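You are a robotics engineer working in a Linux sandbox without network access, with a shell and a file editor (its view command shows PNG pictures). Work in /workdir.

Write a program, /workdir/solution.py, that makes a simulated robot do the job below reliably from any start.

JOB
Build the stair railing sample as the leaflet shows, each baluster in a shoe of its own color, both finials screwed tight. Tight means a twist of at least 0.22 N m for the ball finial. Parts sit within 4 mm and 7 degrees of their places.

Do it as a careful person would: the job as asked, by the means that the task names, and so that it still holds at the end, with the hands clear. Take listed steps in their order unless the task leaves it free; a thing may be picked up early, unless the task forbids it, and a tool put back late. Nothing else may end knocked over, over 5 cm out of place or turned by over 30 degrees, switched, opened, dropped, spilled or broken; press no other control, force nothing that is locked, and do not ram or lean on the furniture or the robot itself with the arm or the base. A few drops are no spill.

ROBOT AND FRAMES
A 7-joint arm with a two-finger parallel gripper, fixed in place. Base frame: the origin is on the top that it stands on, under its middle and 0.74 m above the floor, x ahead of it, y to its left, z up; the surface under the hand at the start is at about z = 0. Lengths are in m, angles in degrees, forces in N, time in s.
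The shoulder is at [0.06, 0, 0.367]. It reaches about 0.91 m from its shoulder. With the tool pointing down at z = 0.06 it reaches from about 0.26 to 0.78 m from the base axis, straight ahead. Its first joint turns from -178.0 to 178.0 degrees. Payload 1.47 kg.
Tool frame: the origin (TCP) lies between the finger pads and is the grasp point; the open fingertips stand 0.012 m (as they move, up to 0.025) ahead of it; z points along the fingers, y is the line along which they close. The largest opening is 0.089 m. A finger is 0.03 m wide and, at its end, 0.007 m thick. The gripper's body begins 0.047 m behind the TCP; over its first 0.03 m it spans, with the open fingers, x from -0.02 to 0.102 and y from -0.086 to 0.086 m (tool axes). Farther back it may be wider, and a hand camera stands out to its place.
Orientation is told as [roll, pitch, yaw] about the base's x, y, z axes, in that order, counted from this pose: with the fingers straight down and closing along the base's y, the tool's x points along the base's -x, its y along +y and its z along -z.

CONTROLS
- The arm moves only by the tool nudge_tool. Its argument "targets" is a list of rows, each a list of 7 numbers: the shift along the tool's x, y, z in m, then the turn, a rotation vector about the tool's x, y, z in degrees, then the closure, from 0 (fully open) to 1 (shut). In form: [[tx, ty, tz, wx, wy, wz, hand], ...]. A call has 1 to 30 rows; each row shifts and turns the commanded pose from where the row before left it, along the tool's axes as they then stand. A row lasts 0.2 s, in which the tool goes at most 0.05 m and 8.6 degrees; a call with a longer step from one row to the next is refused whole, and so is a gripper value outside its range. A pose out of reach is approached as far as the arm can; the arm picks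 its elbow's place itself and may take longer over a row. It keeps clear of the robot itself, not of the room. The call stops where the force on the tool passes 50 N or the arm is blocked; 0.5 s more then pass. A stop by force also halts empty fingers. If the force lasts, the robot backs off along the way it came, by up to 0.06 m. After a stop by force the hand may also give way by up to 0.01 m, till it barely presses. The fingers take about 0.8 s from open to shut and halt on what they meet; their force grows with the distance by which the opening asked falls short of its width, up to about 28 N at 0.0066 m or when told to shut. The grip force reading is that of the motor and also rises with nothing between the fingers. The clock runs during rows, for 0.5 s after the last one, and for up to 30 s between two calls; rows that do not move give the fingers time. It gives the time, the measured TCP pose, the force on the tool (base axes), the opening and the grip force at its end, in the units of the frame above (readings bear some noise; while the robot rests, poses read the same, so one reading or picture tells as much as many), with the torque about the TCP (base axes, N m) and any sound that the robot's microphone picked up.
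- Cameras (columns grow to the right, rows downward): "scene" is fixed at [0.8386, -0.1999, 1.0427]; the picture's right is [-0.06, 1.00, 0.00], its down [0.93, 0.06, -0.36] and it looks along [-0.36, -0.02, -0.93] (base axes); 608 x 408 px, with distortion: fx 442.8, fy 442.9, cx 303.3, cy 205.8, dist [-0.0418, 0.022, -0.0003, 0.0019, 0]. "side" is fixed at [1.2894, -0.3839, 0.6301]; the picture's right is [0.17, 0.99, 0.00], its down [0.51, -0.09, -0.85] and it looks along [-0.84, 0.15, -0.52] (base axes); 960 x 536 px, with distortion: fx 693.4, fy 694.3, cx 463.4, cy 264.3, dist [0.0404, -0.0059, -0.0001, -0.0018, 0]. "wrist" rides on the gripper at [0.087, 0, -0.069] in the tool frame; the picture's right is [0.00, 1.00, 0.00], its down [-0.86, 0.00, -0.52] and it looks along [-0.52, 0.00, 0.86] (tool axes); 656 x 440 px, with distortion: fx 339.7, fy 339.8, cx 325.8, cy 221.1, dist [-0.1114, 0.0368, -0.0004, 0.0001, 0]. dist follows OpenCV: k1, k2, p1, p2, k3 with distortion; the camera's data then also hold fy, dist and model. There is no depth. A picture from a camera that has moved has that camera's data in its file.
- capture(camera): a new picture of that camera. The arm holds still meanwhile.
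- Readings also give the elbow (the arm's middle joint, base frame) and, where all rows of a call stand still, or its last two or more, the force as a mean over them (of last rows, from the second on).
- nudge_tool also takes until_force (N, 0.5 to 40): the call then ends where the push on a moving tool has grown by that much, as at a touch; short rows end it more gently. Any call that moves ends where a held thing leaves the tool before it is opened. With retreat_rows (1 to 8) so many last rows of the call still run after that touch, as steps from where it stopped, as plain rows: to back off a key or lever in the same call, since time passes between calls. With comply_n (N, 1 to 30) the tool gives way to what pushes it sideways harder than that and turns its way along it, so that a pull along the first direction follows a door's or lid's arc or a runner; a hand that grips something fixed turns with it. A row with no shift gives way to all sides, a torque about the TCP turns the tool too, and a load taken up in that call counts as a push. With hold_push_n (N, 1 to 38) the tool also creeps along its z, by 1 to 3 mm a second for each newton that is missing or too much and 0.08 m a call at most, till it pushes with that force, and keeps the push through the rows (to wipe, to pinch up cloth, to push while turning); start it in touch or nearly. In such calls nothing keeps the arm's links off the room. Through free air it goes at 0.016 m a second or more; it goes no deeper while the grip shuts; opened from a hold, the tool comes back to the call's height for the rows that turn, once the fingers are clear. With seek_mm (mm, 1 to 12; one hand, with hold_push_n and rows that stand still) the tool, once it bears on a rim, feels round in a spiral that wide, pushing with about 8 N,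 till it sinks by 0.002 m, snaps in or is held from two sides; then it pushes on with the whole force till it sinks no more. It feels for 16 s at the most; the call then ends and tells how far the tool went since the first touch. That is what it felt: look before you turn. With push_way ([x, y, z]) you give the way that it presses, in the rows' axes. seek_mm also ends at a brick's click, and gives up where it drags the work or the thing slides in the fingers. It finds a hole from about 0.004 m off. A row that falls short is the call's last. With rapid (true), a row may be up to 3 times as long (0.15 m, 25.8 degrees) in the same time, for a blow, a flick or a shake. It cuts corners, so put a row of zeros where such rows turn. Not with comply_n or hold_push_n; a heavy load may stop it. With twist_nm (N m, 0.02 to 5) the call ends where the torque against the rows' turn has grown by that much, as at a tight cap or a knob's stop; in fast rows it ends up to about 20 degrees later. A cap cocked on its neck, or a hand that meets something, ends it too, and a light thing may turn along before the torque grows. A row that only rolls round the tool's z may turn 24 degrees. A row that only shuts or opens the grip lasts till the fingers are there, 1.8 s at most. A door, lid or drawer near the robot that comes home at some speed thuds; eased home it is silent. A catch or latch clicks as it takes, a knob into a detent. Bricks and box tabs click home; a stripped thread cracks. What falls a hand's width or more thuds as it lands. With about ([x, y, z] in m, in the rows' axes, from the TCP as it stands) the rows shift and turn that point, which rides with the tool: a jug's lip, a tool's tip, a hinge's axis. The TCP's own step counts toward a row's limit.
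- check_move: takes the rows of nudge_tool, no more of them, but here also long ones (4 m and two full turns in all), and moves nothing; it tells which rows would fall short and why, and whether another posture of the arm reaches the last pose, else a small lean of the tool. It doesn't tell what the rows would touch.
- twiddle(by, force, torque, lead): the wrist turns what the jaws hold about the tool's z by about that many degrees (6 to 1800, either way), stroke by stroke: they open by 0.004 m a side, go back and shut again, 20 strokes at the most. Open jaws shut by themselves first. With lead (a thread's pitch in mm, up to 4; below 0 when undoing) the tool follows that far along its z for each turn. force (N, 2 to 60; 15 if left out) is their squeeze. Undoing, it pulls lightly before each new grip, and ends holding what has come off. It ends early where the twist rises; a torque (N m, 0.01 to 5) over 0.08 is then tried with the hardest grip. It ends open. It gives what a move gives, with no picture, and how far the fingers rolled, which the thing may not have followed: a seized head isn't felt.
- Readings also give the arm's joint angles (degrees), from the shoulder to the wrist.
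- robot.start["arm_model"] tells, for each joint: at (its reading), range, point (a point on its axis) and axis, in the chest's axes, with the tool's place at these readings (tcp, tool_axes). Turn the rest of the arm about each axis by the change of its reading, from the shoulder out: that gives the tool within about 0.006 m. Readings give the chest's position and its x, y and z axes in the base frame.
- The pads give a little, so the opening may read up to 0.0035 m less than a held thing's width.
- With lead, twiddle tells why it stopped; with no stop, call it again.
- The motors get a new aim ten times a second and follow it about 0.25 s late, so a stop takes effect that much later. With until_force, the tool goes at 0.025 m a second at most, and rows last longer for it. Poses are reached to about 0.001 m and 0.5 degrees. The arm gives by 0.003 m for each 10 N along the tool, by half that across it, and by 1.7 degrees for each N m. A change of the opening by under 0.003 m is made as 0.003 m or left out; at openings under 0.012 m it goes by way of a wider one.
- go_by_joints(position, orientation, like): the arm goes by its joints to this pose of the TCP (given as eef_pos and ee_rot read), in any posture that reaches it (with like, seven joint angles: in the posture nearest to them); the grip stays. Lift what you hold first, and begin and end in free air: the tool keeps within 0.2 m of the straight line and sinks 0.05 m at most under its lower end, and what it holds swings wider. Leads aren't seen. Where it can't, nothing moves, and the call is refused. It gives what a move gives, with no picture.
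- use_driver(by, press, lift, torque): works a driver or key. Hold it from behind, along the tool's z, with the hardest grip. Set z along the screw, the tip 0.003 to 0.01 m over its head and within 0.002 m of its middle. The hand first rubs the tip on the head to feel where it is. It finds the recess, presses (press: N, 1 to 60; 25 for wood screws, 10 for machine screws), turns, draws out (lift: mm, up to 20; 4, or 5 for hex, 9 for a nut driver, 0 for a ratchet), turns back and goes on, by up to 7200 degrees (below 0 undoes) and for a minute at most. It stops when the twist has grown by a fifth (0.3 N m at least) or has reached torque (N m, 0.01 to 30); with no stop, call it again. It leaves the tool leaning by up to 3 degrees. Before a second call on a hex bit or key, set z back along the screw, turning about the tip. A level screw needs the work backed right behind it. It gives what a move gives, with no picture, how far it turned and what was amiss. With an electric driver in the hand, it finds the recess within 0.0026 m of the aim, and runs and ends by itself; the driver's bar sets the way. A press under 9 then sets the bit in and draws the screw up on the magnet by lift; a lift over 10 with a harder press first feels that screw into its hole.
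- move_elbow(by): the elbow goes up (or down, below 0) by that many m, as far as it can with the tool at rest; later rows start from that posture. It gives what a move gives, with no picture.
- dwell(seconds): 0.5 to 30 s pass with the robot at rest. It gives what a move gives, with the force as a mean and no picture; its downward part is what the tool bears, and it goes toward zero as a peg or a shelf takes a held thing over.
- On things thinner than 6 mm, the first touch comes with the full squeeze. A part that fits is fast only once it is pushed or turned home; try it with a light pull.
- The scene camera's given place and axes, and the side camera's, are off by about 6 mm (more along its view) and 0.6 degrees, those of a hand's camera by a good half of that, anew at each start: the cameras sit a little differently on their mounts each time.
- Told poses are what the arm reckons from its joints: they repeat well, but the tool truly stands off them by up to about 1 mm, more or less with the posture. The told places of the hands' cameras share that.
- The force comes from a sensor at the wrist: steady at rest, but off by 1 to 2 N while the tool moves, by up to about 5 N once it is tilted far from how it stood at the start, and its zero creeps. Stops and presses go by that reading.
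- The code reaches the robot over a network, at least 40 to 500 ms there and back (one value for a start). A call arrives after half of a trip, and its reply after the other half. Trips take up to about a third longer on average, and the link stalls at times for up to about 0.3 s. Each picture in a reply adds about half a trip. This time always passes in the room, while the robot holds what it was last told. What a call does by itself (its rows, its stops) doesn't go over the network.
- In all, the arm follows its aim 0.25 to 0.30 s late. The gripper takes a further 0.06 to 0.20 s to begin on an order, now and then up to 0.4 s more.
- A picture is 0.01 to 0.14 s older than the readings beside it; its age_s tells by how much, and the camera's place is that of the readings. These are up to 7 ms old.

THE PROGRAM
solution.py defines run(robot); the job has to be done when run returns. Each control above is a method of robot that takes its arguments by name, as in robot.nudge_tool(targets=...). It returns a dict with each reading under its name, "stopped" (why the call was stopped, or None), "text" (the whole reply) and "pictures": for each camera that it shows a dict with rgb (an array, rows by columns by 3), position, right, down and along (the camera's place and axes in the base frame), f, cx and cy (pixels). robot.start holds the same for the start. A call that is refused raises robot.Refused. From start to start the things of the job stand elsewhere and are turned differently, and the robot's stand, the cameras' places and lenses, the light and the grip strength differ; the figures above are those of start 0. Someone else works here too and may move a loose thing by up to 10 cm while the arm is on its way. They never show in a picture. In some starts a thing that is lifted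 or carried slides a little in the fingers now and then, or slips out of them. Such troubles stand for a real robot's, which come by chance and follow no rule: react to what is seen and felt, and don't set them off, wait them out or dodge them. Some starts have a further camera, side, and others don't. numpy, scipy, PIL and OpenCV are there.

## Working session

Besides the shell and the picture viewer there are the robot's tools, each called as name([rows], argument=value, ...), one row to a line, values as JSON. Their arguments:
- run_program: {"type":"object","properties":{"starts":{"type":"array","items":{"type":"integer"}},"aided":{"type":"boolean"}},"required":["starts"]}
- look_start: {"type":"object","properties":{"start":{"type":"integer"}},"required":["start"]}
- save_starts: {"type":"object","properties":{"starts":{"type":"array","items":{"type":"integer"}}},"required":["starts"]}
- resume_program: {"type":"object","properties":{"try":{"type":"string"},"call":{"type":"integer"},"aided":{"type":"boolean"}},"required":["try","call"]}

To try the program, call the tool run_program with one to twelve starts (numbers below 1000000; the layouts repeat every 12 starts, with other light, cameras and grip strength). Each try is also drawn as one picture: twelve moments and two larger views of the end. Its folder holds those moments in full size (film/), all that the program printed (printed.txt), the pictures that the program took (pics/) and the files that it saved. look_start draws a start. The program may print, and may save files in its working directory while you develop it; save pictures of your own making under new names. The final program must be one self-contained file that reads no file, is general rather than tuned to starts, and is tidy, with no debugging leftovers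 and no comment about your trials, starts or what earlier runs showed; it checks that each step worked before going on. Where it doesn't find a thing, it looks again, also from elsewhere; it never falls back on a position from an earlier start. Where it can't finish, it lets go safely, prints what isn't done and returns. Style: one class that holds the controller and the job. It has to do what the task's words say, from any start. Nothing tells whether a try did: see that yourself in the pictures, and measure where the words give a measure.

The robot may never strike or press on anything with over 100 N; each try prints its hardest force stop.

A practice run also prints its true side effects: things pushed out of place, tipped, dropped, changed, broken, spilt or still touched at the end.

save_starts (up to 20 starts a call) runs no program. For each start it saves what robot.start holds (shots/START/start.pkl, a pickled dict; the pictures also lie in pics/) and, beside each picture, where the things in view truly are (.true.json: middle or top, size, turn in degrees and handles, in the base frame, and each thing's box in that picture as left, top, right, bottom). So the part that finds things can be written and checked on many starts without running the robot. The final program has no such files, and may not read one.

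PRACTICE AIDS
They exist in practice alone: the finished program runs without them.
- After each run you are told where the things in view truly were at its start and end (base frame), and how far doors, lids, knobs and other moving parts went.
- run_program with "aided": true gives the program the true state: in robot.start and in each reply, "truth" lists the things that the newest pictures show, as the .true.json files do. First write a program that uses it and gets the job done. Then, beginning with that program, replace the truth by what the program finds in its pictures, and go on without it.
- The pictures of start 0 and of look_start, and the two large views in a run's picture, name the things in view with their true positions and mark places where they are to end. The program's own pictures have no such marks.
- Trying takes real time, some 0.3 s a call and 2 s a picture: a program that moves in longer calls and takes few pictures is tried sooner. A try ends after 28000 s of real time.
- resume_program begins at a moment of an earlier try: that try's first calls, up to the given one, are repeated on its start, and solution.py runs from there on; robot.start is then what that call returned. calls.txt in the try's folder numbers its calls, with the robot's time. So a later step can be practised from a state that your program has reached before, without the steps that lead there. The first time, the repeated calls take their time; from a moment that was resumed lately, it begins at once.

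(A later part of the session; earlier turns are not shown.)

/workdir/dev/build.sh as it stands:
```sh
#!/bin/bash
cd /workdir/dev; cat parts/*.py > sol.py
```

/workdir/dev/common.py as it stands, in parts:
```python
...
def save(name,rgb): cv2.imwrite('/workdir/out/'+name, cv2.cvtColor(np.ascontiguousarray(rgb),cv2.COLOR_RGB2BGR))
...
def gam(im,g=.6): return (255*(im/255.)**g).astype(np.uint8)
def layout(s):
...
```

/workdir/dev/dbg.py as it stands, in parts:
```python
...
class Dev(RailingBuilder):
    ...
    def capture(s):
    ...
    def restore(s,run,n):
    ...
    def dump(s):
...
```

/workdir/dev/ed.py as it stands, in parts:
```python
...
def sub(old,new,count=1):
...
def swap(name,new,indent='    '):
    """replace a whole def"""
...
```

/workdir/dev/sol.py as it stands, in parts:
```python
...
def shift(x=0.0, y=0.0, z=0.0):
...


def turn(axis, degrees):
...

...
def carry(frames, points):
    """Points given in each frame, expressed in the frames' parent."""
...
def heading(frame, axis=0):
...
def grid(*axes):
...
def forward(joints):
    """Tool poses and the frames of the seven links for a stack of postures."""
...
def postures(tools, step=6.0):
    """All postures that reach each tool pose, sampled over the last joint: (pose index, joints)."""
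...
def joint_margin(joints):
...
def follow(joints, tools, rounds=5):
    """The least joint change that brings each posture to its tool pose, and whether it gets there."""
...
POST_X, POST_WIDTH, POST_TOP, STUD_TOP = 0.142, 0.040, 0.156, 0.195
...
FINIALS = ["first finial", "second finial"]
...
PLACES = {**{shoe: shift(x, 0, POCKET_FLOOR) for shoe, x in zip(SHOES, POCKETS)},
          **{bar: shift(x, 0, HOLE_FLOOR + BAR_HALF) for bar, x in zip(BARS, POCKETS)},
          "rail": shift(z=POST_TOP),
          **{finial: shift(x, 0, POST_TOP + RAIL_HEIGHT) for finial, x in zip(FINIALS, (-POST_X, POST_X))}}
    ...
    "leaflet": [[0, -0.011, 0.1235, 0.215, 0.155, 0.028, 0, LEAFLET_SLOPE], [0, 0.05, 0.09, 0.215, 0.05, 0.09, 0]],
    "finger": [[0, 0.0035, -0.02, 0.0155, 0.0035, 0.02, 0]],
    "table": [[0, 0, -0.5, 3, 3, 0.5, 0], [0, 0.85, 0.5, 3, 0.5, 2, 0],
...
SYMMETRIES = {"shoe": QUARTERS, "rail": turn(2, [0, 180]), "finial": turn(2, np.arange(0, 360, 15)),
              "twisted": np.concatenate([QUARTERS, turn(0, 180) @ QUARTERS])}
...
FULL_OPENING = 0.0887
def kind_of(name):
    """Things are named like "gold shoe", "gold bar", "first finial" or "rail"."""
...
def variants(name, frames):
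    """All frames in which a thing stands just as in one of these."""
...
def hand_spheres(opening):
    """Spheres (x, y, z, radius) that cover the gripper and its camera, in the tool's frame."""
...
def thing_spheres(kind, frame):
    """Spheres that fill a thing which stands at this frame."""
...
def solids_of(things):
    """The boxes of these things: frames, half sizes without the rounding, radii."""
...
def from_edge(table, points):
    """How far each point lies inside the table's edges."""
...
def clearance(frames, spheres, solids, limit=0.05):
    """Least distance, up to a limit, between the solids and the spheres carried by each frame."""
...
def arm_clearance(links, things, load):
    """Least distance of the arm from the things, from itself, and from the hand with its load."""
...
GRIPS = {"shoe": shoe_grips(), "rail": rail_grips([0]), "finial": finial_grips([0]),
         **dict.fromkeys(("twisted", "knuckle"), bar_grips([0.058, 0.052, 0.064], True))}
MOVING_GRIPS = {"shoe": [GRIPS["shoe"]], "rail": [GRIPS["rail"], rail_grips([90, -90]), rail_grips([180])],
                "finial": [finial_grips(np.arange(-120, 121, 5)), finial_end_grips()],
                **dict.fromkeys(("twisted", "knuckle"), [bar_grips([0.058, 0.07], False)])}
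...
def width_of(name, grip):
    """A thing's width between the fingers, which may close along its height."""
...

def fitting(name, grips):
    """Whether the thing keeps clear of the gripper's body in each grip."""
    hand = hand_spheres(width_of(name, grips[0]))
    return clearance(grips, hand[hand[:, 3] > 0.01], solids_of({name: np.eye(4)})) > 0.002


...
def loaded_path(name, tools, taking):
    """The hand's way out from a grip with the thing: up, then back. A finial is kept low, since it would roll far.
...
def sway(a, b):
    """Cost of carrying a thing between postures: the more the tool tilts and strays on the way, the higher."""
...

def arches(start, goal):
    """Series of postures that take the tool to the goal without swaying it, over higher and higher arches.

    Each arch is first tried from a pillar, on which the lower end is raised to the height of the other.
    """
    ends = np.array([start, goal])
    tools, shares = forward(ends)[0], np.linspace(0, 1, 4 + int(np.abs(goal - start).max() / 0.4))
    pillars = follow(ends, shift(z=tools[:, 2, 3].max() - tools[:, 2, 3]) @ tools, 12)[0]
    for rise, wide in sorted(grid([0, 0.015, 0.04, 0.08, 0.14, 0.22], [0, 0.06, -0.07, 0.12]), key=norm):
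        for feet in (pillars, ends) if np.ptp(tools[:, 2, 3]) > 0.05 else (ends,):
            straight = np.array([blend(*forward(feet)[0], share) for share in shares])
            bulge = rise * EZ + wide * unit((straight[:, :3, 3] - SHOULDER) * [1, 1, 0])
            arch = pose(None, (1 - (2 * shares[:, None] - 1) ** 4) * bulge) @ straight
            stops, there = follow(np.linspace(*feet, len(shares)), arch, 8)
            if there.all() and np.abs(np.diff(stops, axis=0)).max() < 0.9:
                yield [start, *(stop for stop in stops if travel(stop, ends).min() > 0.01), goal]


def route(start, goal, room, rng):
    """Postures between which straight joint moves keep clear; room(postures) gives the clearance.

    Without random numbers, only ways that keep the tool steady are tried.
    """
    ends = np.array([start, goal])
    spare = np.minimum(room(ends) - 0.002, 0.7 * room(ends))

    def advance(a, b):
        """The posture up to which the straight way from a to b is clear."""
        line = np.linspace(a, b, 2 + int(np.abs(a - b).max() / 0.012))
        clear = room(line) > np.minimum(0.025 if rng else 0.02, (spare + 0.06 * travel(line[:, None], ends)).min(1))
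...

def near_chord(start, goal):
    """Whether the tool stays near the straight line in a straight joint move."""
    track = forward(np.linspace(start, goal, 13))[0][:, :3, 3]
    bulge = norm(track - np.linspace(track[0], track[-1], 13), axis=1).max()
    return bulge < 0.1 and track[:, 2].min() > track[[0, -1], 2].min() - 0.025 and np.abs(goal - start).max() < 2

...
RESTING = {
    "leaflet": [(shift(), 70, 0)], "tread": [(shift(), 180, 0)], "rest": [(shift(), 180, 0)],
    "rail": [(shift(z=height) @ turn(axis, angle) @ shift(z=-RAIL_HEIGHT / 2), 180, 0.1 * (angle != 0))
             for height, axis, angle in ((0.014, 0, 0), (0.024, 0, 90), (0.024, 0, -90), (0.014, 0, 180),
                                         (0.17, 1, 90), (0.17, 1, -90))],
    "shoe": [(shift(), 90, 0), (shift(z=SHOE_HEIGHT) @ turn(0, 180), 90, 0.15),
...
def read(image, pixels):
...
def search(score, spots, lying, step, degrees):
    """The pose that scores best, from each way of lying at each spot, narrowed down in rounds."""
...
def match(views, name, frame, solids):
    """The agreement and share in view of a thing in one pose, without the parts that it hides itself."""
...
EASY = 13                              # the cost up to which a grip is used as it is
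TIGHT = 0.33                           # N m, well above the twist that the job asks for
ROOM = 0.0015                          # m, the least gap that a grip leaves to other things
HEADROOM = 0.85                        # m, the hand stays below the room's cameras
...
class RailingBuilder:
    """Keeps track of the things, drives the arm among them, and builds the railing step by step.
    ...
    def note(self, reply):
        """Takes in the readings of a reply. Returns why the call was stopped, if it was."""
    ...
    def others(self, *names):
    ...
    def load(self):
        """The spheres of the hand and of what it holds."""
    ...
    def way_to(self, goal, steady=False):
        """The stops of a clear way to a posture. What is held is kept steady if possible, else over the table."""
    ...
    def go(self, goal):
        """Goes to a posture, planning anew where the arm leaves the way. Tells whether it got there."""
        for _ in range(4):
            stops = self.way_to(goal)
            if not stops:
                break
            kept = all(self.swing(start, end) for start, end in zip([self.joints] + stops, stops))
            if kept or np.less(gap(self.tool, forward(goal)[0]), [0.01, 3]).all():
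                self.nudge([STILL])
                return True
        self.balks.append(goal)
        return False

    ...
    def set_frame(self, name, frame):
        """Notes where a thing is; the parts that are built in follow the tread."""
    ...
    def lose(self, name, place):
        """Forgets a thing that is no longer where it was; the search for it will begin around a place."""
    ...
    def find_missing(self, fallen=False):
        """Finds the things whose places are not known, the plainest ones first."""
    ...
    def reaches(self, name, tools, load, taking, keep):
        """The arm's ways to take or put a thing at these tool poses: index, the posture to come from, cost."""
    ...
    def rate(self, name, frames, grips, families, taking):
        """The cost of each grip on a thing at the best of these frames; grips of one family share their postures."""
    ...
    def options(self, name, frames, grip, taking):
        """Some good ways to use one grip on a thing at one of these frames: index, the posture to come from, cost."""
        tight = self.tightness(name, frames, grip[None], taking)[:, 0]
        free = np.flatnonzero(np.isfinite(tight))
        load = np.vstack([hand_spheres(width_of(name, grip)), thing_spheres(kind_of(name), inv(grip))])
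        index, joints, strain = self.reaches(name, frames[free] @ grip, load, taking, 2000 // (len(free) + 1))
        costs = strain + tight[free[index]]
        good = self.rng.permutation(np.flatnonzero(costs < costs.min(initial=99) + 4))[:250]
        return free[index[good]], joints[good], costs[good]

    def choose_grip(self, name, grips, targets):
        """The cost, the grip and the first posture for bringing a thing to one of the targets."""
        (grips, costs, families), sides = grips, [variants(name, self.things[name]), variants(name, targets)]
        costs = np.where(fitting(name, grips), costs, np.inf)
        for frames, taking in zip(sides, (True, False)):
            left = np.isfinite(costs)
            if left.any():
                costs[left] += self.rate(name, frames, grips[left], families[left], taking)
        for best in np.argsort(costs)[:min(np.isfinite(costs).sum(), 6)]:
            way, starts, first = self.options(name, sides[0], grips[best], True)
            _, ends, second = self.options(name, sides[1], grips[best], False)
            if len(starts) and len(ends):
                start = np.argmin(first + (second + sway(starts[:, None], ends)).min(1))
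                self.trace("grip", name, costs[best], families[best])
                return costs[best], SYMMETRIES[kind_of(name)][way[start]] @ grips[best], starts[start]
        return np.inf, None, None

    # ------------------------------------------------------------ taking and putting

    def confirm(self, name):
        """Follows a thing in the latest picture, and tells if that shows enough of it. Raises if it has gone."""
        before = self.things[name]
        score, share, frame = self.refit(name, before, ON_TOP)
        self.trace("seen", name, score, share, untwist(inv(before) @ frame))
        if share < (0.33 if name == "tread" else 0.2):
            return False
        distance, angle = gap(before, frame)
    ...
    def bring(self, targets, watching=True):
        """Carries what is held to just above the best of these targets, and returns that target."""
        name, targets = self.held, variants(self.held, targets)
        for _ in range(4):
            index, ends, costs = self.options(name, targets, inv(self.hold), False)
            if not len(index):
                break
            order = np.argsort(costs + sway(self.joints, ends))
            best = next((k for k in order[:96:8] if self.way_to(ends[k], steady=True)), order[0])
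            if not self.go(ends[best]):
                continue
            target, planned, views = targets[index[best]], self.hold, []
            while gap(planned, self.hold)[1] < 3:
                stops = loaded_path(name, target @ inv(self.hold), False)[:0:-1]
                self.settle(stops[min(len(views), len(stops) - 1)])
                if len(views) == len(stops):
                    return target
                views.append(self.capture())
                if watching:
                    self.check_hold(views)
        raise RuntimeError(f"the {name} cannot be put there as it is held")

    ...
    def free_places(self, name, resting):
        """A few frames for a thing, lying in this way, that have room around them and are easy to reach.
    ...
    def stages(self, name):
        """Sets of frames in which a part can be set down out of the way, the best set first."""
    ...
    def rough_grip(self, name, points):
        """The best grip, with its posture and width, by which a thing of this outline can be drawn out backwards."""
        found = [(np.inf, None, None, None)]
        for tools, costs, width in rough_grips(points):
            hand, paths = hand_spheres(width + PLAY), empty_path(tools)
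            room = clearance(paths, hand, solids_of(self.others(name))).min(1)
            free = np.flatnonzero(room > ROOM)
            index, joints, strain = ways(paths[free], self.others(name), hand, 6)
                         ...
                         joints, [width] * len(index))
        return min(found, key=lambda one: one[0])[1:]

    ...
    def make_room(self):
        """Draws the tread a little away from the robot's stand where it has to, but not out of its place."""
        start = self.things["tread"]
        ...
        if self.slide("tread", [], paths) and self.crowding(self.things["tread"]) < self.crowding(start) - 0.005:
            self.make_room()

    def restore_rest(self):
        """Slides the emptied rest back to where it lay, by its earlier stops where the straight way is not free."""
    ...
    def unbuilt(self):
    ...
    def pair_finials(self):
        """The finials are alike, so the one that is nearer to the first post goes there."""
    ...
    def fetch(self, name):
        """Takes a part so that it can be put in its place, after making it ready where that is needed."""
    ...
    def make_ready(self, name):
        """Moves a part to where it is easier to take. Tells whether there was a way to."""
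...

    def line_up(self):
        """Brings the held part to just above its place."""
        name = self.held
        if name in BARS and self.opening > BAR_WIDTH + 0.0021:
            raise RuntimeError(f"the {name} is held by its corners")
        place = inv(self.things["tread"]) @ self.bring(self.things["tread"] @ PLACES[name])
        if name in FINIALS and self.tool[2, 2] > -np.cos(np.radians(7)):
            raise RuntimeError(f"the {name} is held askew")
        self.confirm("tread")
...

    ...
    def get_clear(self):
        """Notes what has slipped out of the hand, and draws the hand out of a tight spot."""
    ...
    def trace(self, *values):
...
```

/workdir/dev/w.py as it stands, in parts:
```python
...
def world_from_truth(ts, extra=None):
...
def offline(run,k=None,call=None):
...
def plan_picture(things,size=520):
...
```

View /workdir/out/a.png

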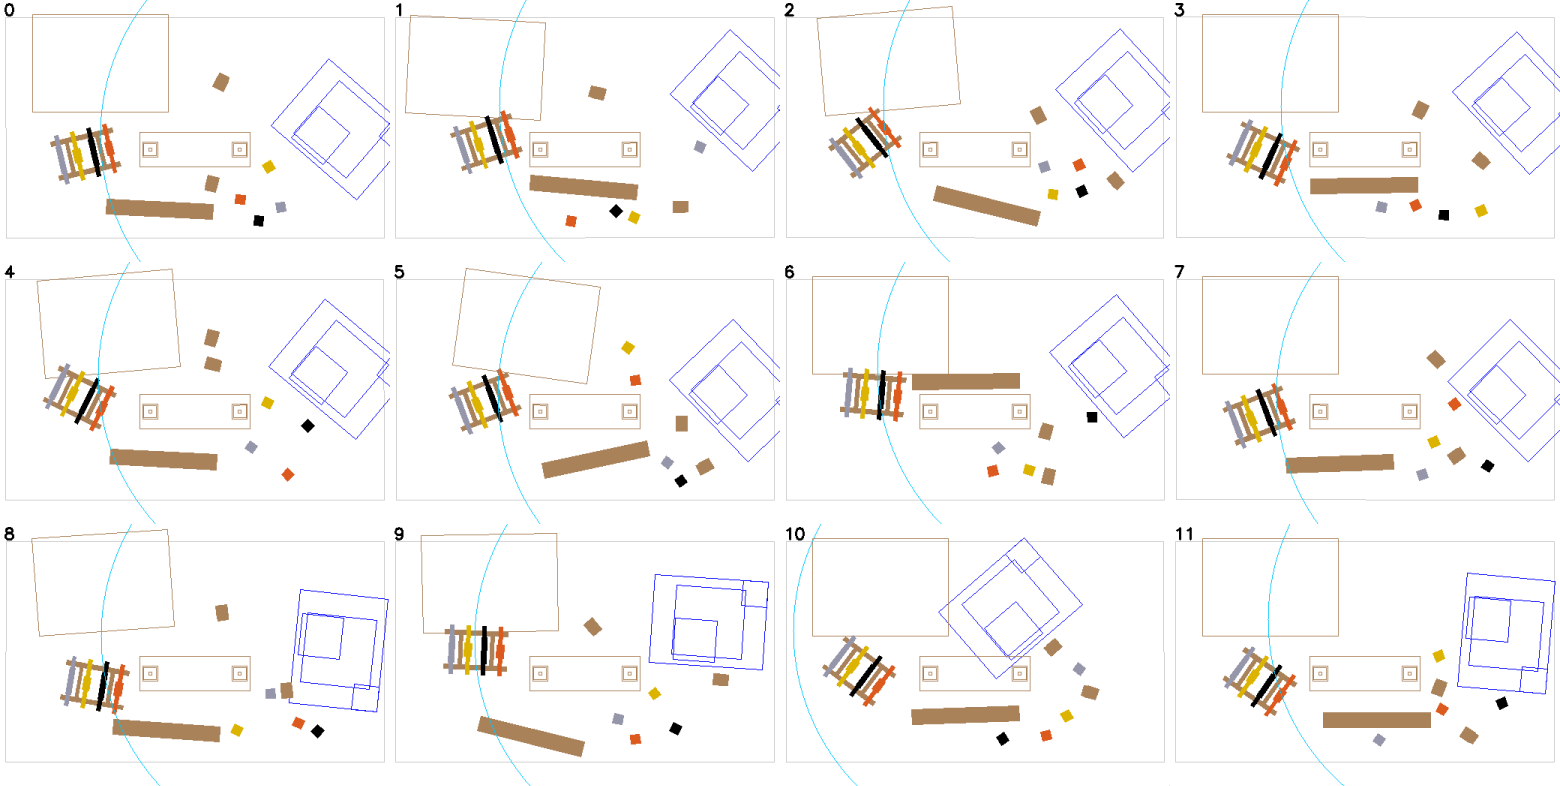

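```bash
cd /workdir/dev; grep INSTALL ../runs/034_start61/log.txt | tail -3; cat > ../solution.py <<'E'
import sys;sys.path.insert(0,'/workdir/dev')
from dbg import *
import traceback
def run(robot):
    run_='034_start61';call=max(pickle.load(open(f'/workdir/runs/{run_}/snaps.pkl','rb')))
    b=Dev(robot);b.restore(run_,call);b.note(robot.start);b.closure=1-b.opening/FULL_OPENING
    n='second finial'
    try:
        for h in (.19,.12,.16,.2,.1,.14,.18,.21,.15,.17,.13,.2):
            try:
                b.find_missing(True);b.fetch(n)
            except RuntimeError as e: print(e);b.get_clear();continue
            k=int(h/.016);c=1-(b.opening+.006)/FULL_OPENING
            b.note(robot.nudge_tool(targets=[[0,0,-.016,0,0,0,1. if i<k-2 else c] for i in range(k+1)]));b.closure=c
            p=b.tool[:3,3];robot.dwell(seconds=4)
            T=sum([[t for t in robot.capture(camera=cam)['truth'] if 'finial' in t['name'] and t['centre'][2]<.2] for cam in('scene','wrist')],[])
            print(h,'edge %.2f'%from_edge(b.things['table'],p[None])[0],T and ((b.things['table'][:3,:3].T@(T[0]['centre']-p))[:2].round(2),T[0]['tilt']))
            b.held=None;b.lose(n,p)
    except Exception as e: print(traceback.format_exc()[-600:])
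    finally: b.dump()
E
```

```text
INSTALL first finial call 652 cpu 204
INSTALL first finial call 705 cpu 218
INSTALL second finial call 809 cpu 231
```

resume_program(try="034_start61", call=809, aided=true)

```text
start 61: the program ran to its end; ended at 5855 s after 857 calls; force stops 0; side effects: finial on the floor; picture: runs/038_start61/film.png
truly, at the start (base frame, m): black baluster shoe middle [0.529, -0.011, 0.01], turned -3.0 degrees; black twisted baluster middle [0.627, -0.449, 0.018], turned 151.0 degrees; gold baluster shoe middle [0.504, 0.044, 0.01], turned 110.0 degrees; gold knuckle baluster middle [0.672, -0.474, 0.018], turned 151.0 degrees; silver baluster shoe middle [0.198, 0.044, 0.01], turned 21.0 degrees; silver twisted baluster middle [0.718, -0.499, 0.018], turned 151.0 degrees; copper baluster shoe middle [0.649, -0.094, 0.01], turned -56.0 degrees; copper knuckle baluster middle [0.581, -0.424, 0.018], turned 151.0 degrees; oak handrail middle [0.544, -0.138, 0.014], turned 128.0 degrees; ball finial middle [0.379, 0.129, 0.018], turned 135.0 degrees; ball finial middle [0.295, -0.311, 0.018], turned -61.0 degrees; stair tread middle [0.453, -0.217, 0.098], turned 133.0 degrees
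truly, at the end (base frame, m): black baluster shoe middle [0.511, -0.279, 0.037], turned 43.0 degrees; black twisted baluster middle [0.511, -0.278, 0.088], turned 43.0 degrees; gold baluster shoe middle [0.473, -0.237, 0.037], turned 43.0 degrees; gold knuckle baluster middle [0.473, -0.237, 0.088], turned 133.0 degrees; silver baluster shoe middle [0.434, -0.196, 0.037], turned 43.0 degrees; silver twisted baluster middle [0.434, -0.196, 0.088], turned 133.0 degrees; copper baluster shoe middle [0.397, -0.155, 0.037], turned 42.0 degrees; copper knuckle baluster middle [0.397, -0.155, 0.088], turned -48.0 degrees; oak handrail middle [0.453, -0.217, 0.17], turned 133.0 degrees; ball finial middle [0.556, 0.378, -0.723], turned 23.0 degrees; ball finial middle [0.55, -0.321, 0.208], turned -87.0 degrees; stair tread middle [0.453, -0.217, 0.098], turned 133.0 degrees; baluster rest middle [0.633, -0.441, 0.006], turned -135.0 degrees
0.19 edge 0.19 (array([ 0., -0.]), 0)
0.12 edge 0.19 (array([ 0.  , -0.13]), 88)
0.16 edge 0.16 (array([ 0.21, -0.36]), 88)
the second finial is not to be found
the second finial is not to be found
the second finial is not where it was
the second finial is not to be found
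the second finial is not to be found
the second finial is not to be found
the second finial is not to be found
the second finial is not to be found
the second finial is not to be found
```

```bash
cd /workdir/dev; python3 - <<'E'
s=open('../solution.py').read()
s=s.replace("call=max(pickle.load(open(f'/workdir/runs/{run_}/snaps.pkl','rb')))","call=652").replace("n='second finial'","n='first finial'")
s=s.replace("except RuntimeError as e: print(e);b.get_clear();continue","except RuntimeError as e:\n                print(e);b.get_clear()\n                if 'found' in str(e): break\n                continue")
s=s.replace("(.19,.12,.16,.2,.1,.14,.18,.21,.15,.17,.13,.2)","(.06,.08,.1,.12,.14,.16,.18,.2,.07,.09,.11,.13,.15,.17,.19,.21)")
open('../solution.py','w').write(s)
E
```

```text
(no output)
```

resume_program(try="034_start61", call=652, aided=true)

```text
start 61: the program ran to its end; ended at 2825 s after 1195 calls; force stops 0; side effects: none; picture: runs/039_start61/film.png
truly, at the start (base frame, m): black baluster shoe middle [0.529, -0.011, 0.01], turned -3.0 degrees; black twisted baluster middle [0.627, -0.449, 0.018], turned 151.0 degrees; gold baluster shoe middle [0.504, 0.044, 0.01], turned 110.0 degrees; gold knuckle baluster middle [0.672, -0.474, 0.018], turned 151.0 degrees; silver baluster shoe middle [0.198, 0.044, 0.01], turned 21.0 degrees; silver twisted baluster middle [0.718, -0.499, 0.018], turned 151.0 degrees; copper baluster shoe middle [0.649, -0.094, 0.01], turned -56.0 degrees; copper knuckle baluster middle [0.581, -0.424, 0.018], turned 151.0 degrees; oak handrail middle [0.544, -0.138, 0.014], turned 128.0 degrees; ball finial middle [0.379, 0.129, 0.018], turned 135.0 degrees; ball finial middle [0.295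, -0.311, 0.018], turned -61.0 degrees; stair tread middle [0.453, -0.217, 0.098], turned 133.0 degrees
truly, at the end (base frame, m): black baluster shoe middle [0.511, -0.278, 0.037], turned 43.0 degrees; black twisted baluster middle [0.511, -0.278, 0.088], turned 43.0 degrees; gold baluster shoe middle [0.473, -0.237, 0.037], turned 43.0 degrees; gold knuckle baluster middle [0.473, -0.237, 0.088], turned 133.0 degrees; silver baluster shoe middle [0.434, -0.196, 0.037], turned 43.0 degrees; silver twisted baluster middle [0.434, -0.196, 0.088], turned 133.0 degrees; copper baluster shoe middle [0.397, -0.155, 0.037], turned 42.0 degrees; copper knuckle baluster middle [0.397, -0.155, 0.088], turned -48.0 degrees; oak handrail middle [0.453, -0.217, 0.17], turned 133.0 degrees; ball finial middle [0.379, 0.129, 0.018], turned 135.0 degrees; ball finial middle [0.21, -0.555, 0.017], turned -46.0 degrees; railing leaflet middle [0.492, -0.655, 0.133], turned 130.0 degrees; stair tread middle [0.453, -0.217, 0.098], turned 133.0 degrees; baluster rest middle [0.633, -0.441, 0.006], turned -135.0 degrees
0.06 edge 0.30 (array([ 0.39, -0.3 ]), 88)
0.08 edge 0.30 (array([ 0.39, -0.3 ]), 88)
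the first finial is not where it was
0.12 edge 0.29 (array([ 0.29, -0.31]), 88)
0.14 edge 0.30 (array([ 0.39, -0.3 ]), 88)
0.16 edge 0.30 (array([ 0.33, -0.3 ]), 88)
0.18 edge 0.30 (array([ 0.39, -0.3 ]), 88)
0.2 edge 0.30 (array([ 0.39, -0.3 ]), 88)
0.07 edge 0.30 (array([ 0.39, -0.3 ]), 88)
0.09 edge 0.30 (array([ 0.39, -0.3 ]), 88)
0.11 edge 0.30 (array([ 0.39, -0.3 ]), 88)
0.13 edge 0.30 (array([ 0.39, -0.3 ]), 88)
0.15 edge 0.30 (array([ 0.39, -0.3 ]), 88)
0.17 edge 0.30 (array([ 0.39, -0.3 ]), 88)
0.19 edge 0.30 (array([ 0.39, -0.3 ]), 88)
there is no grip on the first finial
```

View /workdir/runs/036_start73/pics/000_scene.png

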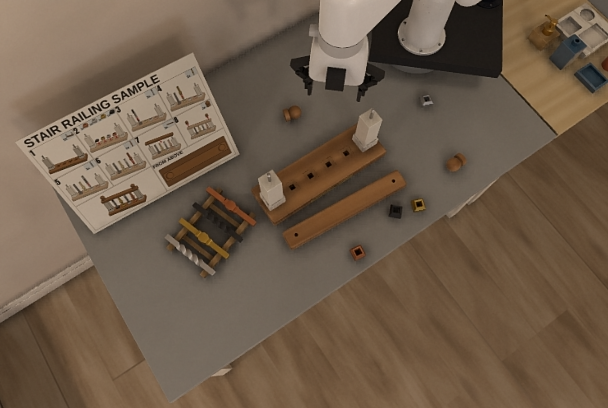

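```bash
cd /workdir/dev; cat > k35.py <<'E'
from w import *
import re
L=open('/workdir/runs/039_start61/log.txt').read().split('\n')
b,LL=offline('039_start61',-1);T=inv(b.things['table']);fam=None;p0=None
for l in L:
    m=re.search(r' t(\d+) p(\[[^]]*\])',l)
    if m: p=eval(m[2])
    if l.startswith('* grip '): fam=l.split()[-1]
    if l.startswith('* gripped'): p0=np.array(p) if fam=='0.00' or fam=='0' else None
    if re.match(r'\* close \w+ finial (0\.[89]|1\.)',l) and p0 is not None:
        e=np.array(l.split('[')[1].strip(']').split(),float)/1000;print(carry(T,p0[None])[0][:2].round(2),'->',(T[:3,:3]@(e-p0))[:2].round(2),e[2]);p0=None
print(carry(T,np.array([[.21,-.555,0]])),(T@b.things['leaflet'])[:3,3],heading(T@b.things['leaflet']))
save('a.png',np.hstack([np.pad(plan_picture({**b.things,'first finial':LL[-1]['things'].get('first finial',shift(.21,-.555))}),((0,90),(0,0),(0,0))),gam(LL[-1]['p']['rgb'],.75)]))
E
python3 k35.py
```

```text
[-0.08  0.05] -> [-0.04 -0.02] 0.017
[-0.08  0.05] -> [0. 0.] 0.0
[0.01 0.06] -> [0.03 0.01] 0.017
[-0.08  0.05] -> [-0.    0.17] 0.017
[-0.02  0.05] -> [0.06 0.03] 0.017
[-0.08  0.05] -> [0.17 0.05] 0.017
[-0.08  0.05] -> [-0.12 -0.05] 0.017
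[-0.08  0.05] -> [-0.03  0.15] 0.017
[-0.08  0.05] -> [-0. -0.] 0.017
[-0.08  0.05] -> [ 0.04 -0.05] 0.0404
[-0.08  0.05] -> [0.08 0.08] 0.017
[-0.08  0.05] -> [-0.01  0.  ] 0.017
[-0.08  0.05] -> [0.03 0.18] 0.017
[-0.08  0.05] -> [-0.    0.31] 0.018
[[-0.082  0.341  0.   ]] [-0.351  0.217  0.   ] -3.0143887892037164
```

View /workdir/out/a.png

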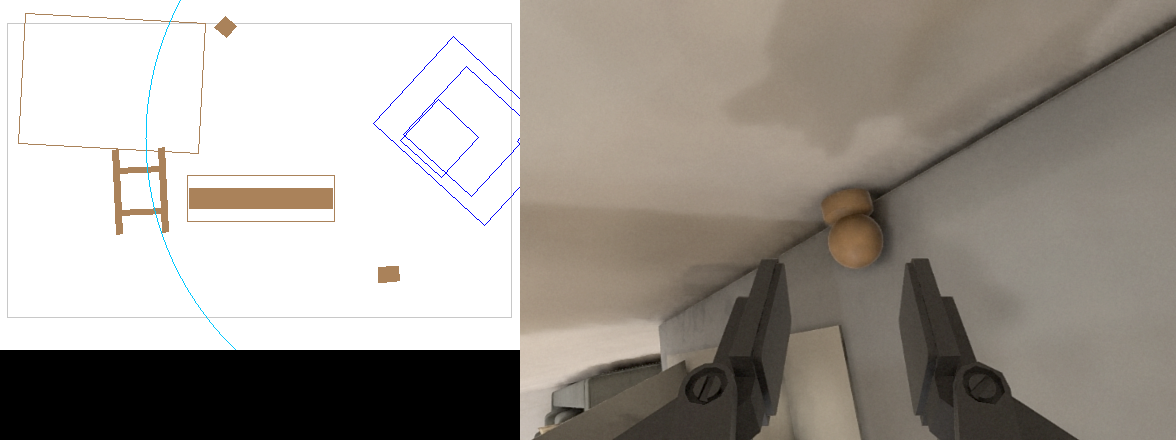

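```bash
cd /workdir/dev; cp -r parts parts_039; python3 - <<'E'
from ed import *
swap('way_to','')
sub('''def near_chord(start, goal):''','''def clear_way(start, goal, things, load, held, rng=None):
    """The stops of a clear way between postures. What is held is kept steady if possible, else over the table.

    Without random numbers, only steady ways are tried; on those a finial is kept low, since it would roll far.
    """
    table, ends = things["table"], forward(np.array([start, goal]))[0][:, :3, 3]
    solids = solids_of({**things, "table": shift(z=-0.01) @ table})
    brink = min(from_edge(table, ends).min(), 0.075) - 0.04

    def room(joints, rng, over_table):
        tools, links = forward(joints)
        heights = tools[:, 2, :3] @ load[:, :3].T + tools[:, 2, 3:]
        gaps = [clearance(tools, load, solids), arm_clearance(links, things, load),
                HEADROOM - heights.max(1), 0.1 * joint_margin(joints)]
        gaps += [0.45 * (heights - load[:, 3]).min(1)] if rng or held not in FINIALS else []
        gaps += [from_edge(table, tools[:, :3, 3]) - brink] if over_table else []
        return np.min(gaps, 0)

    manners = [(None, True)] * bool(held) + [(rng, True)] * bool(held and rng) + [(rng, False)] * bool(rng)
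    for manner in manners:
        stops = route(start, goal, lambda joints: room(joints, *manner), manner[0], 0.07 if held in FINIALS else 1)
        if stops:
            return stops
    return None


def near_chord(start, goal):''')
sub('''def arches(start, goal):
    """Series of postures that take the tool to the goal without swaying it, over higher and higher arches.
''','''def arches(start, goal, highest):
    """Series of postures that take the tool to the goal without swaying it, over higher and wider arches.
''')
sub('''    for rise, wide in sorted(grid([0, 0.015, 0.04, 0.08, 0.14, 0.22], [0, 0.06, -0.07, 0.12]), key=norm):''',
'''    bulges = grid([0, 0.015, 0.04, 0.065, 0.1, 0.15, 0.22], [0, 0.06, -0.07, 0.12, 0.18, 0.24])
    bulges = bulges[bulges[:, 0] < highest]
    for rise, wide in bulges[np.argsort(norm(bulges, axis=1))]:''')
sub("def route(start, goal, room, rng):","def route(start, goal, room, rng, highest):")
sub("only ways that keep the tool steady are tried.","only arches up to this height are tried, which keep the tool steady.")
sub("arches(start, goal)\n","arches(start, goal, highest)\n")
sub("stops = self.way_to(goal)","stops = clear_way(self.joints, goal, self.things, self.load(), self.held, self.rng)")
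sub('''            best = next((k for k in order[:96:8] if self.way_to(ends[k], steady=True)), order[0])
''','''            best = next((k for k in order[:96:8] if clear_way(self.joints, ends[k], self.things, self.load(), name)),
                        order[0])
''')
swap('choose_grip','''
    def choose_grip(self, name, grips, targets):
        """The cost, the grip and the first posture for bringing a thing to one of the targets."""
        (grips, costs, families), sides = grips, [variants(name, self.things[name]), variants(name, targets)]
        costs, found = np.where(fitting(name, grips), costs, np.inf), [(np.inf, None, None)]
        for frames, taking in zip(sides, (True, False)):
            left = np.isfinite(costs)
            if left.any():
                costs[left] += self.rate(name, frames, grips[left], families[left], taking)
        for best in np.argsort(costs)[:min(np.isfinite(costs).sum(), 6)]:
            way, starts, first = self.options(name, sides[0], grips[best], True)
            _, ends, second = self.options(name, sides[1], grips[best], False)
            total = first[:, None] + second + sway(starts[:, None], ends)
            for start in np.argsort(total.min(1))[:60:20] if total.size else ():
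                grip = SYMMETRIES[kind_of(name)][way[start]] @ grips[best]
                if name not in FINIALS or self.is_steady(name, grip, starts[start], ends[np.argmin(total[start])]):
                    self.trace("grip", name, costs[best], families[best])
                    return costs[best], grip, starts[start]
                found.append((costs[best] + UNSTEADY, grip, starts[start]))
        return cheapest(found)

    def is_steady(self, name, grip, start, end):
        """Whether a thing that is taken from the first posture can be carried to the second without swaying it."""
        lifted = follow(start[None], loaded_path(name, self.things[name] @ grip, True)[-1:], 8)[0][0]
        return bool(clear_way(lifted, end, self.others(name), loaded_hand(name, grip), name))
''')
sub('''        load = np.vstack([hand_spheres(width_of(name, grip)), thing_spheres(kind_of(name), inv(grip))])
        index, joints, strain = self.reaches(name, frames[free] @ grip, load, taking, 2000 // (len(free) + 1))''',
'''        load, keep = loaded_hand(name, grip), 2000 // (len(free) + 1)
        index, joints, strain = self.reaches(name, frames[free] @ grip, load, taking, keep)''')
sub('''def fitting(name, grips):''','''def loaded_hand(name, grip):
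    """The spheres of the hand and of a thing that it holds in this grip."""
    return np.vstack([hand_spheres(width_of(name, grip)), thing_spheres(kind_of(name), inv(grip))])


def cheapest(choices):
    """The best of these choices, each of which begins with its cost."""
    return min(choices, key=lambda one: one[0])


def fitting(name, grips):''')
sub("return min(found, key=lambda one: one[0])[1:]","return cheapest(found)[1:]")
sub('''TIGHT = 0.33  ''','''UNSTEADY = 100                         # the cost of swinging a finial about, which would roll far if it slipped out
TIGHT = 0.33  ''')
swap('stage','''
    def stage(self, name, limit=np.inf):
        """Moves a thing to a free place where it is easy to take anew, and stands it upright if it can.

        Tells whether there was a way to, at a cost below the limit.
        """
        found = [(limit, None, None, None)]
        for grips, targets in ((one, frames) for one in MOVING_GRIPS[kind_of(name)] for frames in self.stages(name)):
            found.append((*self.choose_grip(name, grips, targets), targets))
            if found[-1][0] < limit:
                break
        _, grip, posture, targets = cheapest(found)
        if grip is None:
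            return False
        self.take(name, grip, posture)
        self.set_down(targets)
        return True
''')
swap('stage','''
    def stage(self, name, limit=np.inf):
        """Moves a thing to a free place where it is easy to take anew, and stands it upright if it can.

        Tells whether there was a way to, at a cost below the limit.
        """
        for grips in MOVING_GRIPS[kind_of(name)]:
            for targets in self.stages(name):
                cost, grip, posture = self.choose_grip(name, grips, targets)
                if cost < limit:
                    self.take(name, grip, posture)
                    self.set_down(targets)
                    return True
        return False
''')
swap('fetch','''
    def shelter_finials(self):
        """Puts the finials behind the bare tread, from where one that slipped out would not roll off the table."""
        self.reserved = {"foreground": self.things["tread"]}
        for name in FINIALS:
            if (inv(self.things["tread"]) @ self.things[name])[1, 3] < 0.04:
                self.stage(name, UNSTEADY)
        self.reserved = {}

    def fetch(self, name):
        """Takes a part so that it can be put in its place, after making it ready where that is needed."""
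        for attempt in range(7):
            cost, grip, posture = self.choose_grip(name, GRIPS[kind_of(name)], self.things["tread"] @ PLACES[name])
            if cost < EASY or attempt == 6 or np.isfinite(cost) and attempt > 3:
                break
            if not (name in FINIALS and attempt < 3 and self.stage(name, UNSTEADY) or self.make_ready(name)):
                break
        if np.isinf(cost):
            self.lose(name, self.things[name][:3, 3])
            raise RuntimeError(f"there is no grip on the {name}")
        self.take(name, grip, posture)
''')
sub('''    "finger": [[''','''    "foreground": [[0, -0.38, 0, 1, 0.5, 0.1, 0]],
    "finger": [[''')
sub('''            self.make_room()
        for name in self.unbuilt():''','''            self.make_room()
            self.shelter_finials()
        for name in self.unbuilt():''')
E
sh build.sh; cat > k22.py <<'E'
from w import *
import sol,time,sys,types
for arg in map(int,sys.argv[1:]):
    lay=arg%12
    b=RailingBuilder(types.SimpleNamespace(start=load(lay)));W=world_from_truth(layout(lay),1);W['first finial'],W['second finial']=W.pop('left finial'),W.pop('right finial');b.things=W
    b.rng=np.random.default_rng(arg)
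    if arg>=12:
        W['table']=W['table']@shift(*b.rng.uniform(-.015,.015,2))
    if lay==10: W['tread']=shift(.127,-.195)@turn(2,30)
    o=[]
    def take(n,g,q):
        F=b.things.pop(n);b.held,b.hold,b.opening=n,inv(g),width_of(n,g);b.tool=loaded_path(n,F@g,True)[-1];b.joints=follow(q[None],b.tool[None],8)[0][0]
    def go(goal):
        n=b.held;st=clear_way(b.joints,goal,b.things,b.load(),n);s=bool(st);st=st or clear_way(b.joints,goal,b.things,b.load(),n,b.rng)
        Q=np.vstack([np.linspace(x,y,8) for x,y in zip([b.joints]+st,st)]);P=forward(Q)[0]@b.hold@shift(z=.0235);hi=P[:,2,3]>.1
        o.append('%s%s L%.2f z%.2f'%('up' if P[-1,2,2]>.9 else 'lie','' if s else ' RRT',norm(np.diff(P[:,:3,3],axis=0),axis=1).sum(),P[:,2,3].max()-.0235)+(' e%.2f'%from_edge(W['table'],P[hi,:3,3]).min() if hi.any() else ''))
        b.joints=st[-1];return True
    def set_down(T): b.things[b.held]=b.bring(T,False);b.held=None
    b.take,b.set_down,b.go=take,set_down,go;b.settle=lambda t:0;b.capture=lambda:0
    t=time.time();b.shelter_finials();o.append('%.0fs |'%(time.time()-t))
    b.placed=list(PLACES)[:9];b.set_frame('tread',W['tread']);b.pair_finials()
    for n in FINIALS:
        try:
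            b.fetch(n);set_down(b.things['tread']@PLACES[n])
        except RuntimeError as e: o.append(str(e))
        b.things[n]=b.things['tread']@PLACES[n];o.append('|')
    print(arg,'; '.join(o),round(time.time()-t),flush=True)
E
export OMP_NUM_THREADS=1; python3 k22.py 0 1 2 3 4 5 > o1.txt 2>&1 & python3 k22.py 6 7 8 9 10 11 > o2.txt 2>&1; wait; cat o1.txt o2.txt
```

```text
0 lie L0.34 z0.08 e0.29; 2s |; up L0.21 z0.08 e0.26; up L0.32 z0.21 e0.28; |; up L0.10 z0.03; up L0.33 z0.21 e0.28; | 7
1 up RRT L0.78 z0.20 e0.09; 12s |; up L0.03 z0.03; up L0.43 z0.21 e0.24; |; up L0.39 z0.21 e0.24; | 19
2 30s |; up L0.31 z0.03; up L0.32 z0.21 e0.28; |; lie L0.08 z0.02; up L0.26 z0.03; up L0.31 z0.22 e0.17; | 36
3 up L0.35 z0.09 e0.28; 3s |; up L0.50 z0.22 e0.24; |; up L0.08 z0.06; up L0.32 z0.21 e0.28; | 7
4 0s |; up L0.18 z0.03; up L0.32 z0.21 e0.28; |; up L0.13 z0.03; up L0.38 z0.21 e0.28; | 4
5 38s |; lie RRT L1.28 z0.33 e0.06; up L0.19 z0.08 e0.25; up L0.45 z0.21 e0.28; |; lie L0.19 z0.02; up L0.22 z0.03; up L0.34 z0.21 e0.15; | 65
6 up L0.49 z0.06; lie L0.64 z0.08 e0.14; 28s |; up L0.16 z0.03; up L0.32 z0.21 e0.28; |; up L0.39 z0.21 e0.24; | 33
7 up L0.70 z0.08 e0.19; 8s |; up L0.57 z0.21 e0.21; |; up L0.08 z0.03; up L0.32 z0.21 e0.28; | 11
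8 12s |; up L0.16 z0.03; up L0.35 z0.21 e0.28; |; up L0.20 z0.03; up L0.33 z0.22 e0.15; | 17
9 9s |; lie L0.04 z0.02; up L0.12 z0.03; up L0.35 z0.21 e0.28; |; lie L0.17 z0.02; up L0.37 z0.03; up L0.32 z0.21 e0.14; | 17
10 0s |; lie L0.18 z0.02; up L0.25 z0.03; up L0.07 z0.03; up L0.93 z0.04; up L0.33 z0.22 e0.28; |; up L0.06 z0.03; up L0.36 z0.22 e0.17; | 50
11 62s |; up L0.24 z0.06; up L0.42 z0.21 e0.16; |; up L0.16 z0.03; up L0.32 z0.21 e0.18; | 66
```

```bash
cd /workdir/dev; cat > k36.py <<'E'
from w import *
import sol,time,sys,types
for lay in map(int,sys.argv[1:]):
    b=RailingBuilder(types.SimpleNamespace(start=load(lay)));W=world_from_truth(layout(lay),1);W['first finial'],W['second finial']=W.pop('left finial'),W.pop('right finial');b.things=W
    T=W['tread'];b.reserved={'foreground':T}
    for n in FINIALS:
        p=(inv(T)@W[n])[:2,3]
        if p[1]>.04: continue
        F=b.free_places(n,RESTING['finial'][0][0]);spots=np.unique((F@shift(z=.024))[:,:3,3].round(2),axis=0)
        TT=(shift(*F[0][:2,3])@turn(2,np.arange(0,360,30))@RESTING['finial'][0][0])
        c,g,q=b.choose_grip(n,MOVING_GRIPS['finial'][0],TT)
        print(lay,p,carry(inv(T),spots)[:,:2].round(2).tolist(),'%.1f'%c,None if g is None else ((inv(T)@W[n]@g)[:3,2].round(1),np.degrees(q).round()))
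E
OMP_NUM_THREADS=1 python3 k36.py 0 1 2 3 5 6 7 8 9 11
```

```text
0 [ 0.048 -0.132] [[0.01, 0.18], [-0.02, 0.19]] 8.1 (array([-0. , -0.1, -1. ]), array([-93.,  19.,  56., 152., -31.,  16., -36.]))
1 [ 0.327 -0.181] [[0.13, 0.31], [0.12, 0.27], [0.16, 0.24]] 107.7 (array([-0., -0., -1.]), array([ 105.,   28.,  -72.,  151.,   55.,   31., -151.]))
2 [ 0.462 -0.117] [[0.1, 0.24], [0.07, 0.24]] 109.4 (array([ 0.1,  0.3, -1. ]), array([-44.,  45.,  82., 153., -52.,  54.,  -4.]))
3 [ 0.387 -0.053] [[0.13, 0.24], [0.1, 0.24], [0.07, 0.24], [0.04, 0.23]] 9.7 (array([ 0.1,  0.2, -1. ]), array([ 96., -54., -91., 163., -64.,  64., -27.]))
5 [ 0.307 -0.061] [[0.25, 0.3], [0.22, 0.3], [0.25, 0.28], [0.06, 0.18]] 110.7 (array([ 0. ,  0.5, -0.8]), array([-73.,  54.,  82., 156., -64.,  82.,  26.]))
5 [ 0.36  -0.187] [[0.25, 0.3], [0.22, 0.3], [0.25, 0.28], [0.06, 0.18]] 108.5 (array([ 0.3,  0.2, -1. ]), array([-76.,  71.,  84., 156., -69.,  71.,  85.]))
6 [ 0.232 -0.041] [[0.1, 0.24], [0.07, 0.24], [0.04, 0.24]] 108.1 (array([ 0.1,  0.3, -1. ]), array([-77., -52., 100., 147.,  55.,  62., 121.]))
6 [ 0.239 -0.183] [[0.1, 0.24], [0.07, 0.24], [0.04, 0.24]] 8.0 (array([ 0.1,  0.3, -1. ]), array([ -16.,   32.,   44.,  124.,  -30.,   55., -168.]))
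7 [ 0.311 -0.127] [[0.1, 0.24], [0.07, 0.24], [0.04, 0.24], [0.04, 0.24]] 8.5 (array([ 0.3,  0.2, -0.9]), array([ 90.,  55., -81., 145.,  61.,  76., 148.]))
8 [ 0.289 -0.03 ] [[0.16, 0.3], [0.13, 0.3], [0.01, 0.18], [-0.02, 0.18]] inf None
9 [ 0.454 -0.023] [[0.1, 0.27], [0.04, 0.27], [0.07, 0.27]] inf None
11 [ 0.351 -0.211] [[0.07, 0.24], [0.04, 0.24]] 108.2 (array([ 0., -0., -1.]), array([ 54.,  11.,  28., 150.,  -7.,  19., -63.]))
11 [ 0.244 -0.023] [[0.07, 0.24], [0.04, 0.24]] 108.3 (array([ 0.1,  0.2, -1. ]), array([ 84.,   4., -22., 155.,  -2.,  34., 169.]))
```

```bash
cd /workdir/dev; python3 - <<'E'
from ed import *
swap('shelter_finials','')
sub('''    "foreground": [[0, -0.38, 0, 1, 0.5, 0.1, 0]],
''','')
sub('''            self.shelter_finials()
''','')
sub("[0, 0.06, -0.07, 0.12, 0.18, 0.24])","[0, 0.06, -0.07, 0.12])")
sub('''    def line_up(self):
''','''    def carry_inland(self):
        """Carries the held finial low over the table to beside its post, as far from the table's edge as can be.

        From there it is lifted: one that slipped out high up would roll a long way.
        """
        name, grip, load, table = self.held, inv(self.hold), self.load(), self.things["table"]
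        place = self.things["tread"] @ PLACES[name]
        _, tops, strain = self.options(name, variants(name, place), grip, False)
        angles, distances = grid(np.arange(0, 360, 20), [0.11, 0.15]).T
        spots = shift(*place[:2, 3]) @ turn(2, angles) @ shift(distances)
        gains = np.minimum(from_edge(table, spots[:, :3, 3]), 0.28) - from_edge(table, self.tool[None, :3, 3])
        gains -= 0.1 * norm(spots[:, :3, 3] - self.tool[:3, 3], axis=1)
        for spot in spots[np.argsort(-gains)[:(gains > 0.015).sum()]] if len(tops) else ():
            _, feet, costs = self.options(name, variants(name, spot), grip, False)
            onward = strain + sway(feet[:, None], tops)
            for k in np.argsort(costs + sway(self.joints, feet) + onward.min(1))[:30:10]:
                if all(clear_way(*leg, self.things, load, name)
                       for leg in ((self.joints, feet[k]), (feet[k], tops[np.argmin(onward[k])]))):
                    self.go(feet[k])
                    return

    def line_up(self):
''')
sub('''            raise RuntimeError(f"the {name} is held by its corners")
''','''            raise RuntimeError(f"the {name} is held by its corners")
        if name in FINIALS and self.tool[2, 3] < POST_TOP:
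            self.carry_inland()
''')
s=open('k22.py').read()
s=s.replace("b.shelter_finials();o.append('%.0fs |'%(time.time()-t))","").replace("b.fetch(n);","b.fetch(n);b.carry_inland();").replace("b.joints=st[-1];","b.joints=st[-1];b.tool=forward(b.joints)[0];")
open('k22.py','w').write(s)
E
sh build.sh; export OMP_NUM_THREADS=1; python3 k22.py 0 1 2 3 4 5 > o1.txt 2>&1 & python3 k22.py 6 7 8 9 10 11 > o2.txt 2>&1; wait; cat o1.txt o2.txt
```

```text
0 lie L0.04 z0.02; up L0.08 z0.03; up L0.40 z0.04; up L0.30 z0.22 e0.28; |; up L0.10 z0.03; up L0.33 z0.21 e0.28; | 9
1 up L0.03 z0.03; up L0.09 z0.03; up L0.34 z0.21 e0.28; |; up L0.13 z0.03; up L0.41 z0.23 e0.14; | 22
2 up L0.31 z0.03; up L0.32 z0.21 e0.28; |; lie L0.08 z0.02; up L0.26 z0.03; up L0.40 z0.22 e0.17; | 13
3 up L0.20 z0.03; up L0.38 z0.22 e0.28; |; up L0.26 z0.08 e0.16; up L0.31 z0.23 e0.17; | 15
4 up L0.18 z0.03; up L0.32 z0.21 e0.28; |; up L0.13 z0.03; up L0.38 z0.21 e0.28; | 4
5 lie RRT L1.69 z0.54 e0.08; up L0.19 z0.08 e0.25; up L0.44 z0.21 e0.28; |; lie L0.19 z0.02; up L0.22 z0.03; up L0.03 z0.03; up L0.30 z0.21 e0.17; | 29
6 up L0.28 z0.08 e0.17; up L0.44 z0.06; up L0.30 z0.22 e0.28; |; up L0.17 z0.03; up L0.03 z0.03; up L0.30 z0.21 e0.17; | 17
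7 up L0.25 z0.03; up L0.37 z0.21 e0.28; |; up L0.16 z0.03; up L0.15 z0.03; up L0.40 z0.22 e0.15; | 15
8 up L0.16 z0.03; up L0.35 z0.21 e0.28; |; up L0.20 z0.03; up L0.09 z0.03; up L0.40 z0.23 e0.15; | 11
9 lie L0.04 z0.02; up L0.12 z0.03; up L0.35 z0.21 e0.28; |; lie L0.17 z0.02; up L0.37 z0.03; up L0.18 z0.03; up L0.39 z0.21 e0.15; | 13
10 lie L0.18 z0.02; up L0.25 z0.03; up L0.07 z0.03; up RRT L0.99 z0.16 e0.07; up L0.37 z0.22 e0.28; |; up L0.06 z0.03; up L0.08 z0.03; up L0.34 z0.21 e0.19; | 47
11 up L0.24 z0.06; up L0.46 z0.06; up L0.30 z0.22 e0.28; |; up L0.16 z0.03; up L0.32 z0.21 e0.18; | 15
```

```bash
cd /workdir/dev; sed 's/        b.joints=st\[-1\];/        n==FINIALS[1] and print(carry(inv(W["tread"]),forward(np.array([b.joints]+st))[0][:,:3,3]).round(2).tolist());b.joints=st[-1];/' k22.py > k37.py; OMP_NUM_THREADS=1 python3 k37.py 1 8 11
```

```text
[[0.29, -0.18, 0.05], [0.28, -0.17, 0.05], [0.27, -0.16, 0.05], [0.27, -0.16, 0.05], [0.26, -0.15, 0.05], [0.25, -0.14, 0.05], [0.24, -0.13, 0.06], [0.23, -0.12, 0.06], [0.22, -0.11, 0.06], [0.22, -0.1, 0.06], [0.21, -0.09, 0.06]]
[[0.22, -0.09, 0.05], [0.13, -0.14, 0.14], [0.1, -0.13, 0.19], [0.07, -0.1, 0.23], [0.07, -0.07, 0.26], [0.14, 0.0, 0.24]]
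1 up L0.03 z0.03; up L0.09 z0.03; up L0.34 z0.21 e0.28; |; up L0.13 z0.03; up L0.41 z0.23 e0.14; | 22
[[0.3, -0.12, 0.05], [0.26, -0.15, 0.05], [0.24, -0.17, 0.06], [0.22, -0.17, 0.06], [0.2, -0.17, 0.06], [0.18, -0.17, 0.06], [0.16, -0.17, 0.06], [0.16, -0.15, 0.06], [0.17, -0.12, 0.07]]
[[0.16, -0.12, 0.05], [0.13, -0.11, 0.05], [0.1, -0.1, 0.05], [0.08, -0.09, 0.06]]
[[0.08, -0.09, 0.06], [0.0, -0.13, 0.15], [-0.0, -0.11, 0.19], [0.01, -0.09, 0.23], [0.04, -0.06, 0.26], [0.14, 0.0, 0.24]]
8 up L0.16 z0.03; up L0.35 z0.21 e0.28; |; up L0.20 z0.03; up L0.09 z0.03; up L0.40 z0.23 e0.15; | 11
[[0.32, -0.19, 0.05], [0.31, -0.18, 0.06], [0.29, -0.17, 0.06], [0.28, -0.16, 0.07], [0.27, -0.15, 0.07], [0.26, -0.14, 0.07], [0.24, -0.12, 0.07], [0.23, -0.11, 0.07], [0.22, -0.1, 0.07], [0.21, -0.09, 0.06]]
[[0.22, -0.09, 0.05], [0.22, -0.09, 0.24], [0.2, -0.07, 0.24], [0.18, -0.05, 0.24], [0.16, -0.02, 0.24], [0.14, -0.0, 0.24]]
11 up L0.24 z0.06; up L0.46 z0.06; up L0.30 z0.22 e0.28; |; up L0.16 z0.03; up L0.32 z0.21 e0.18; | 14
```

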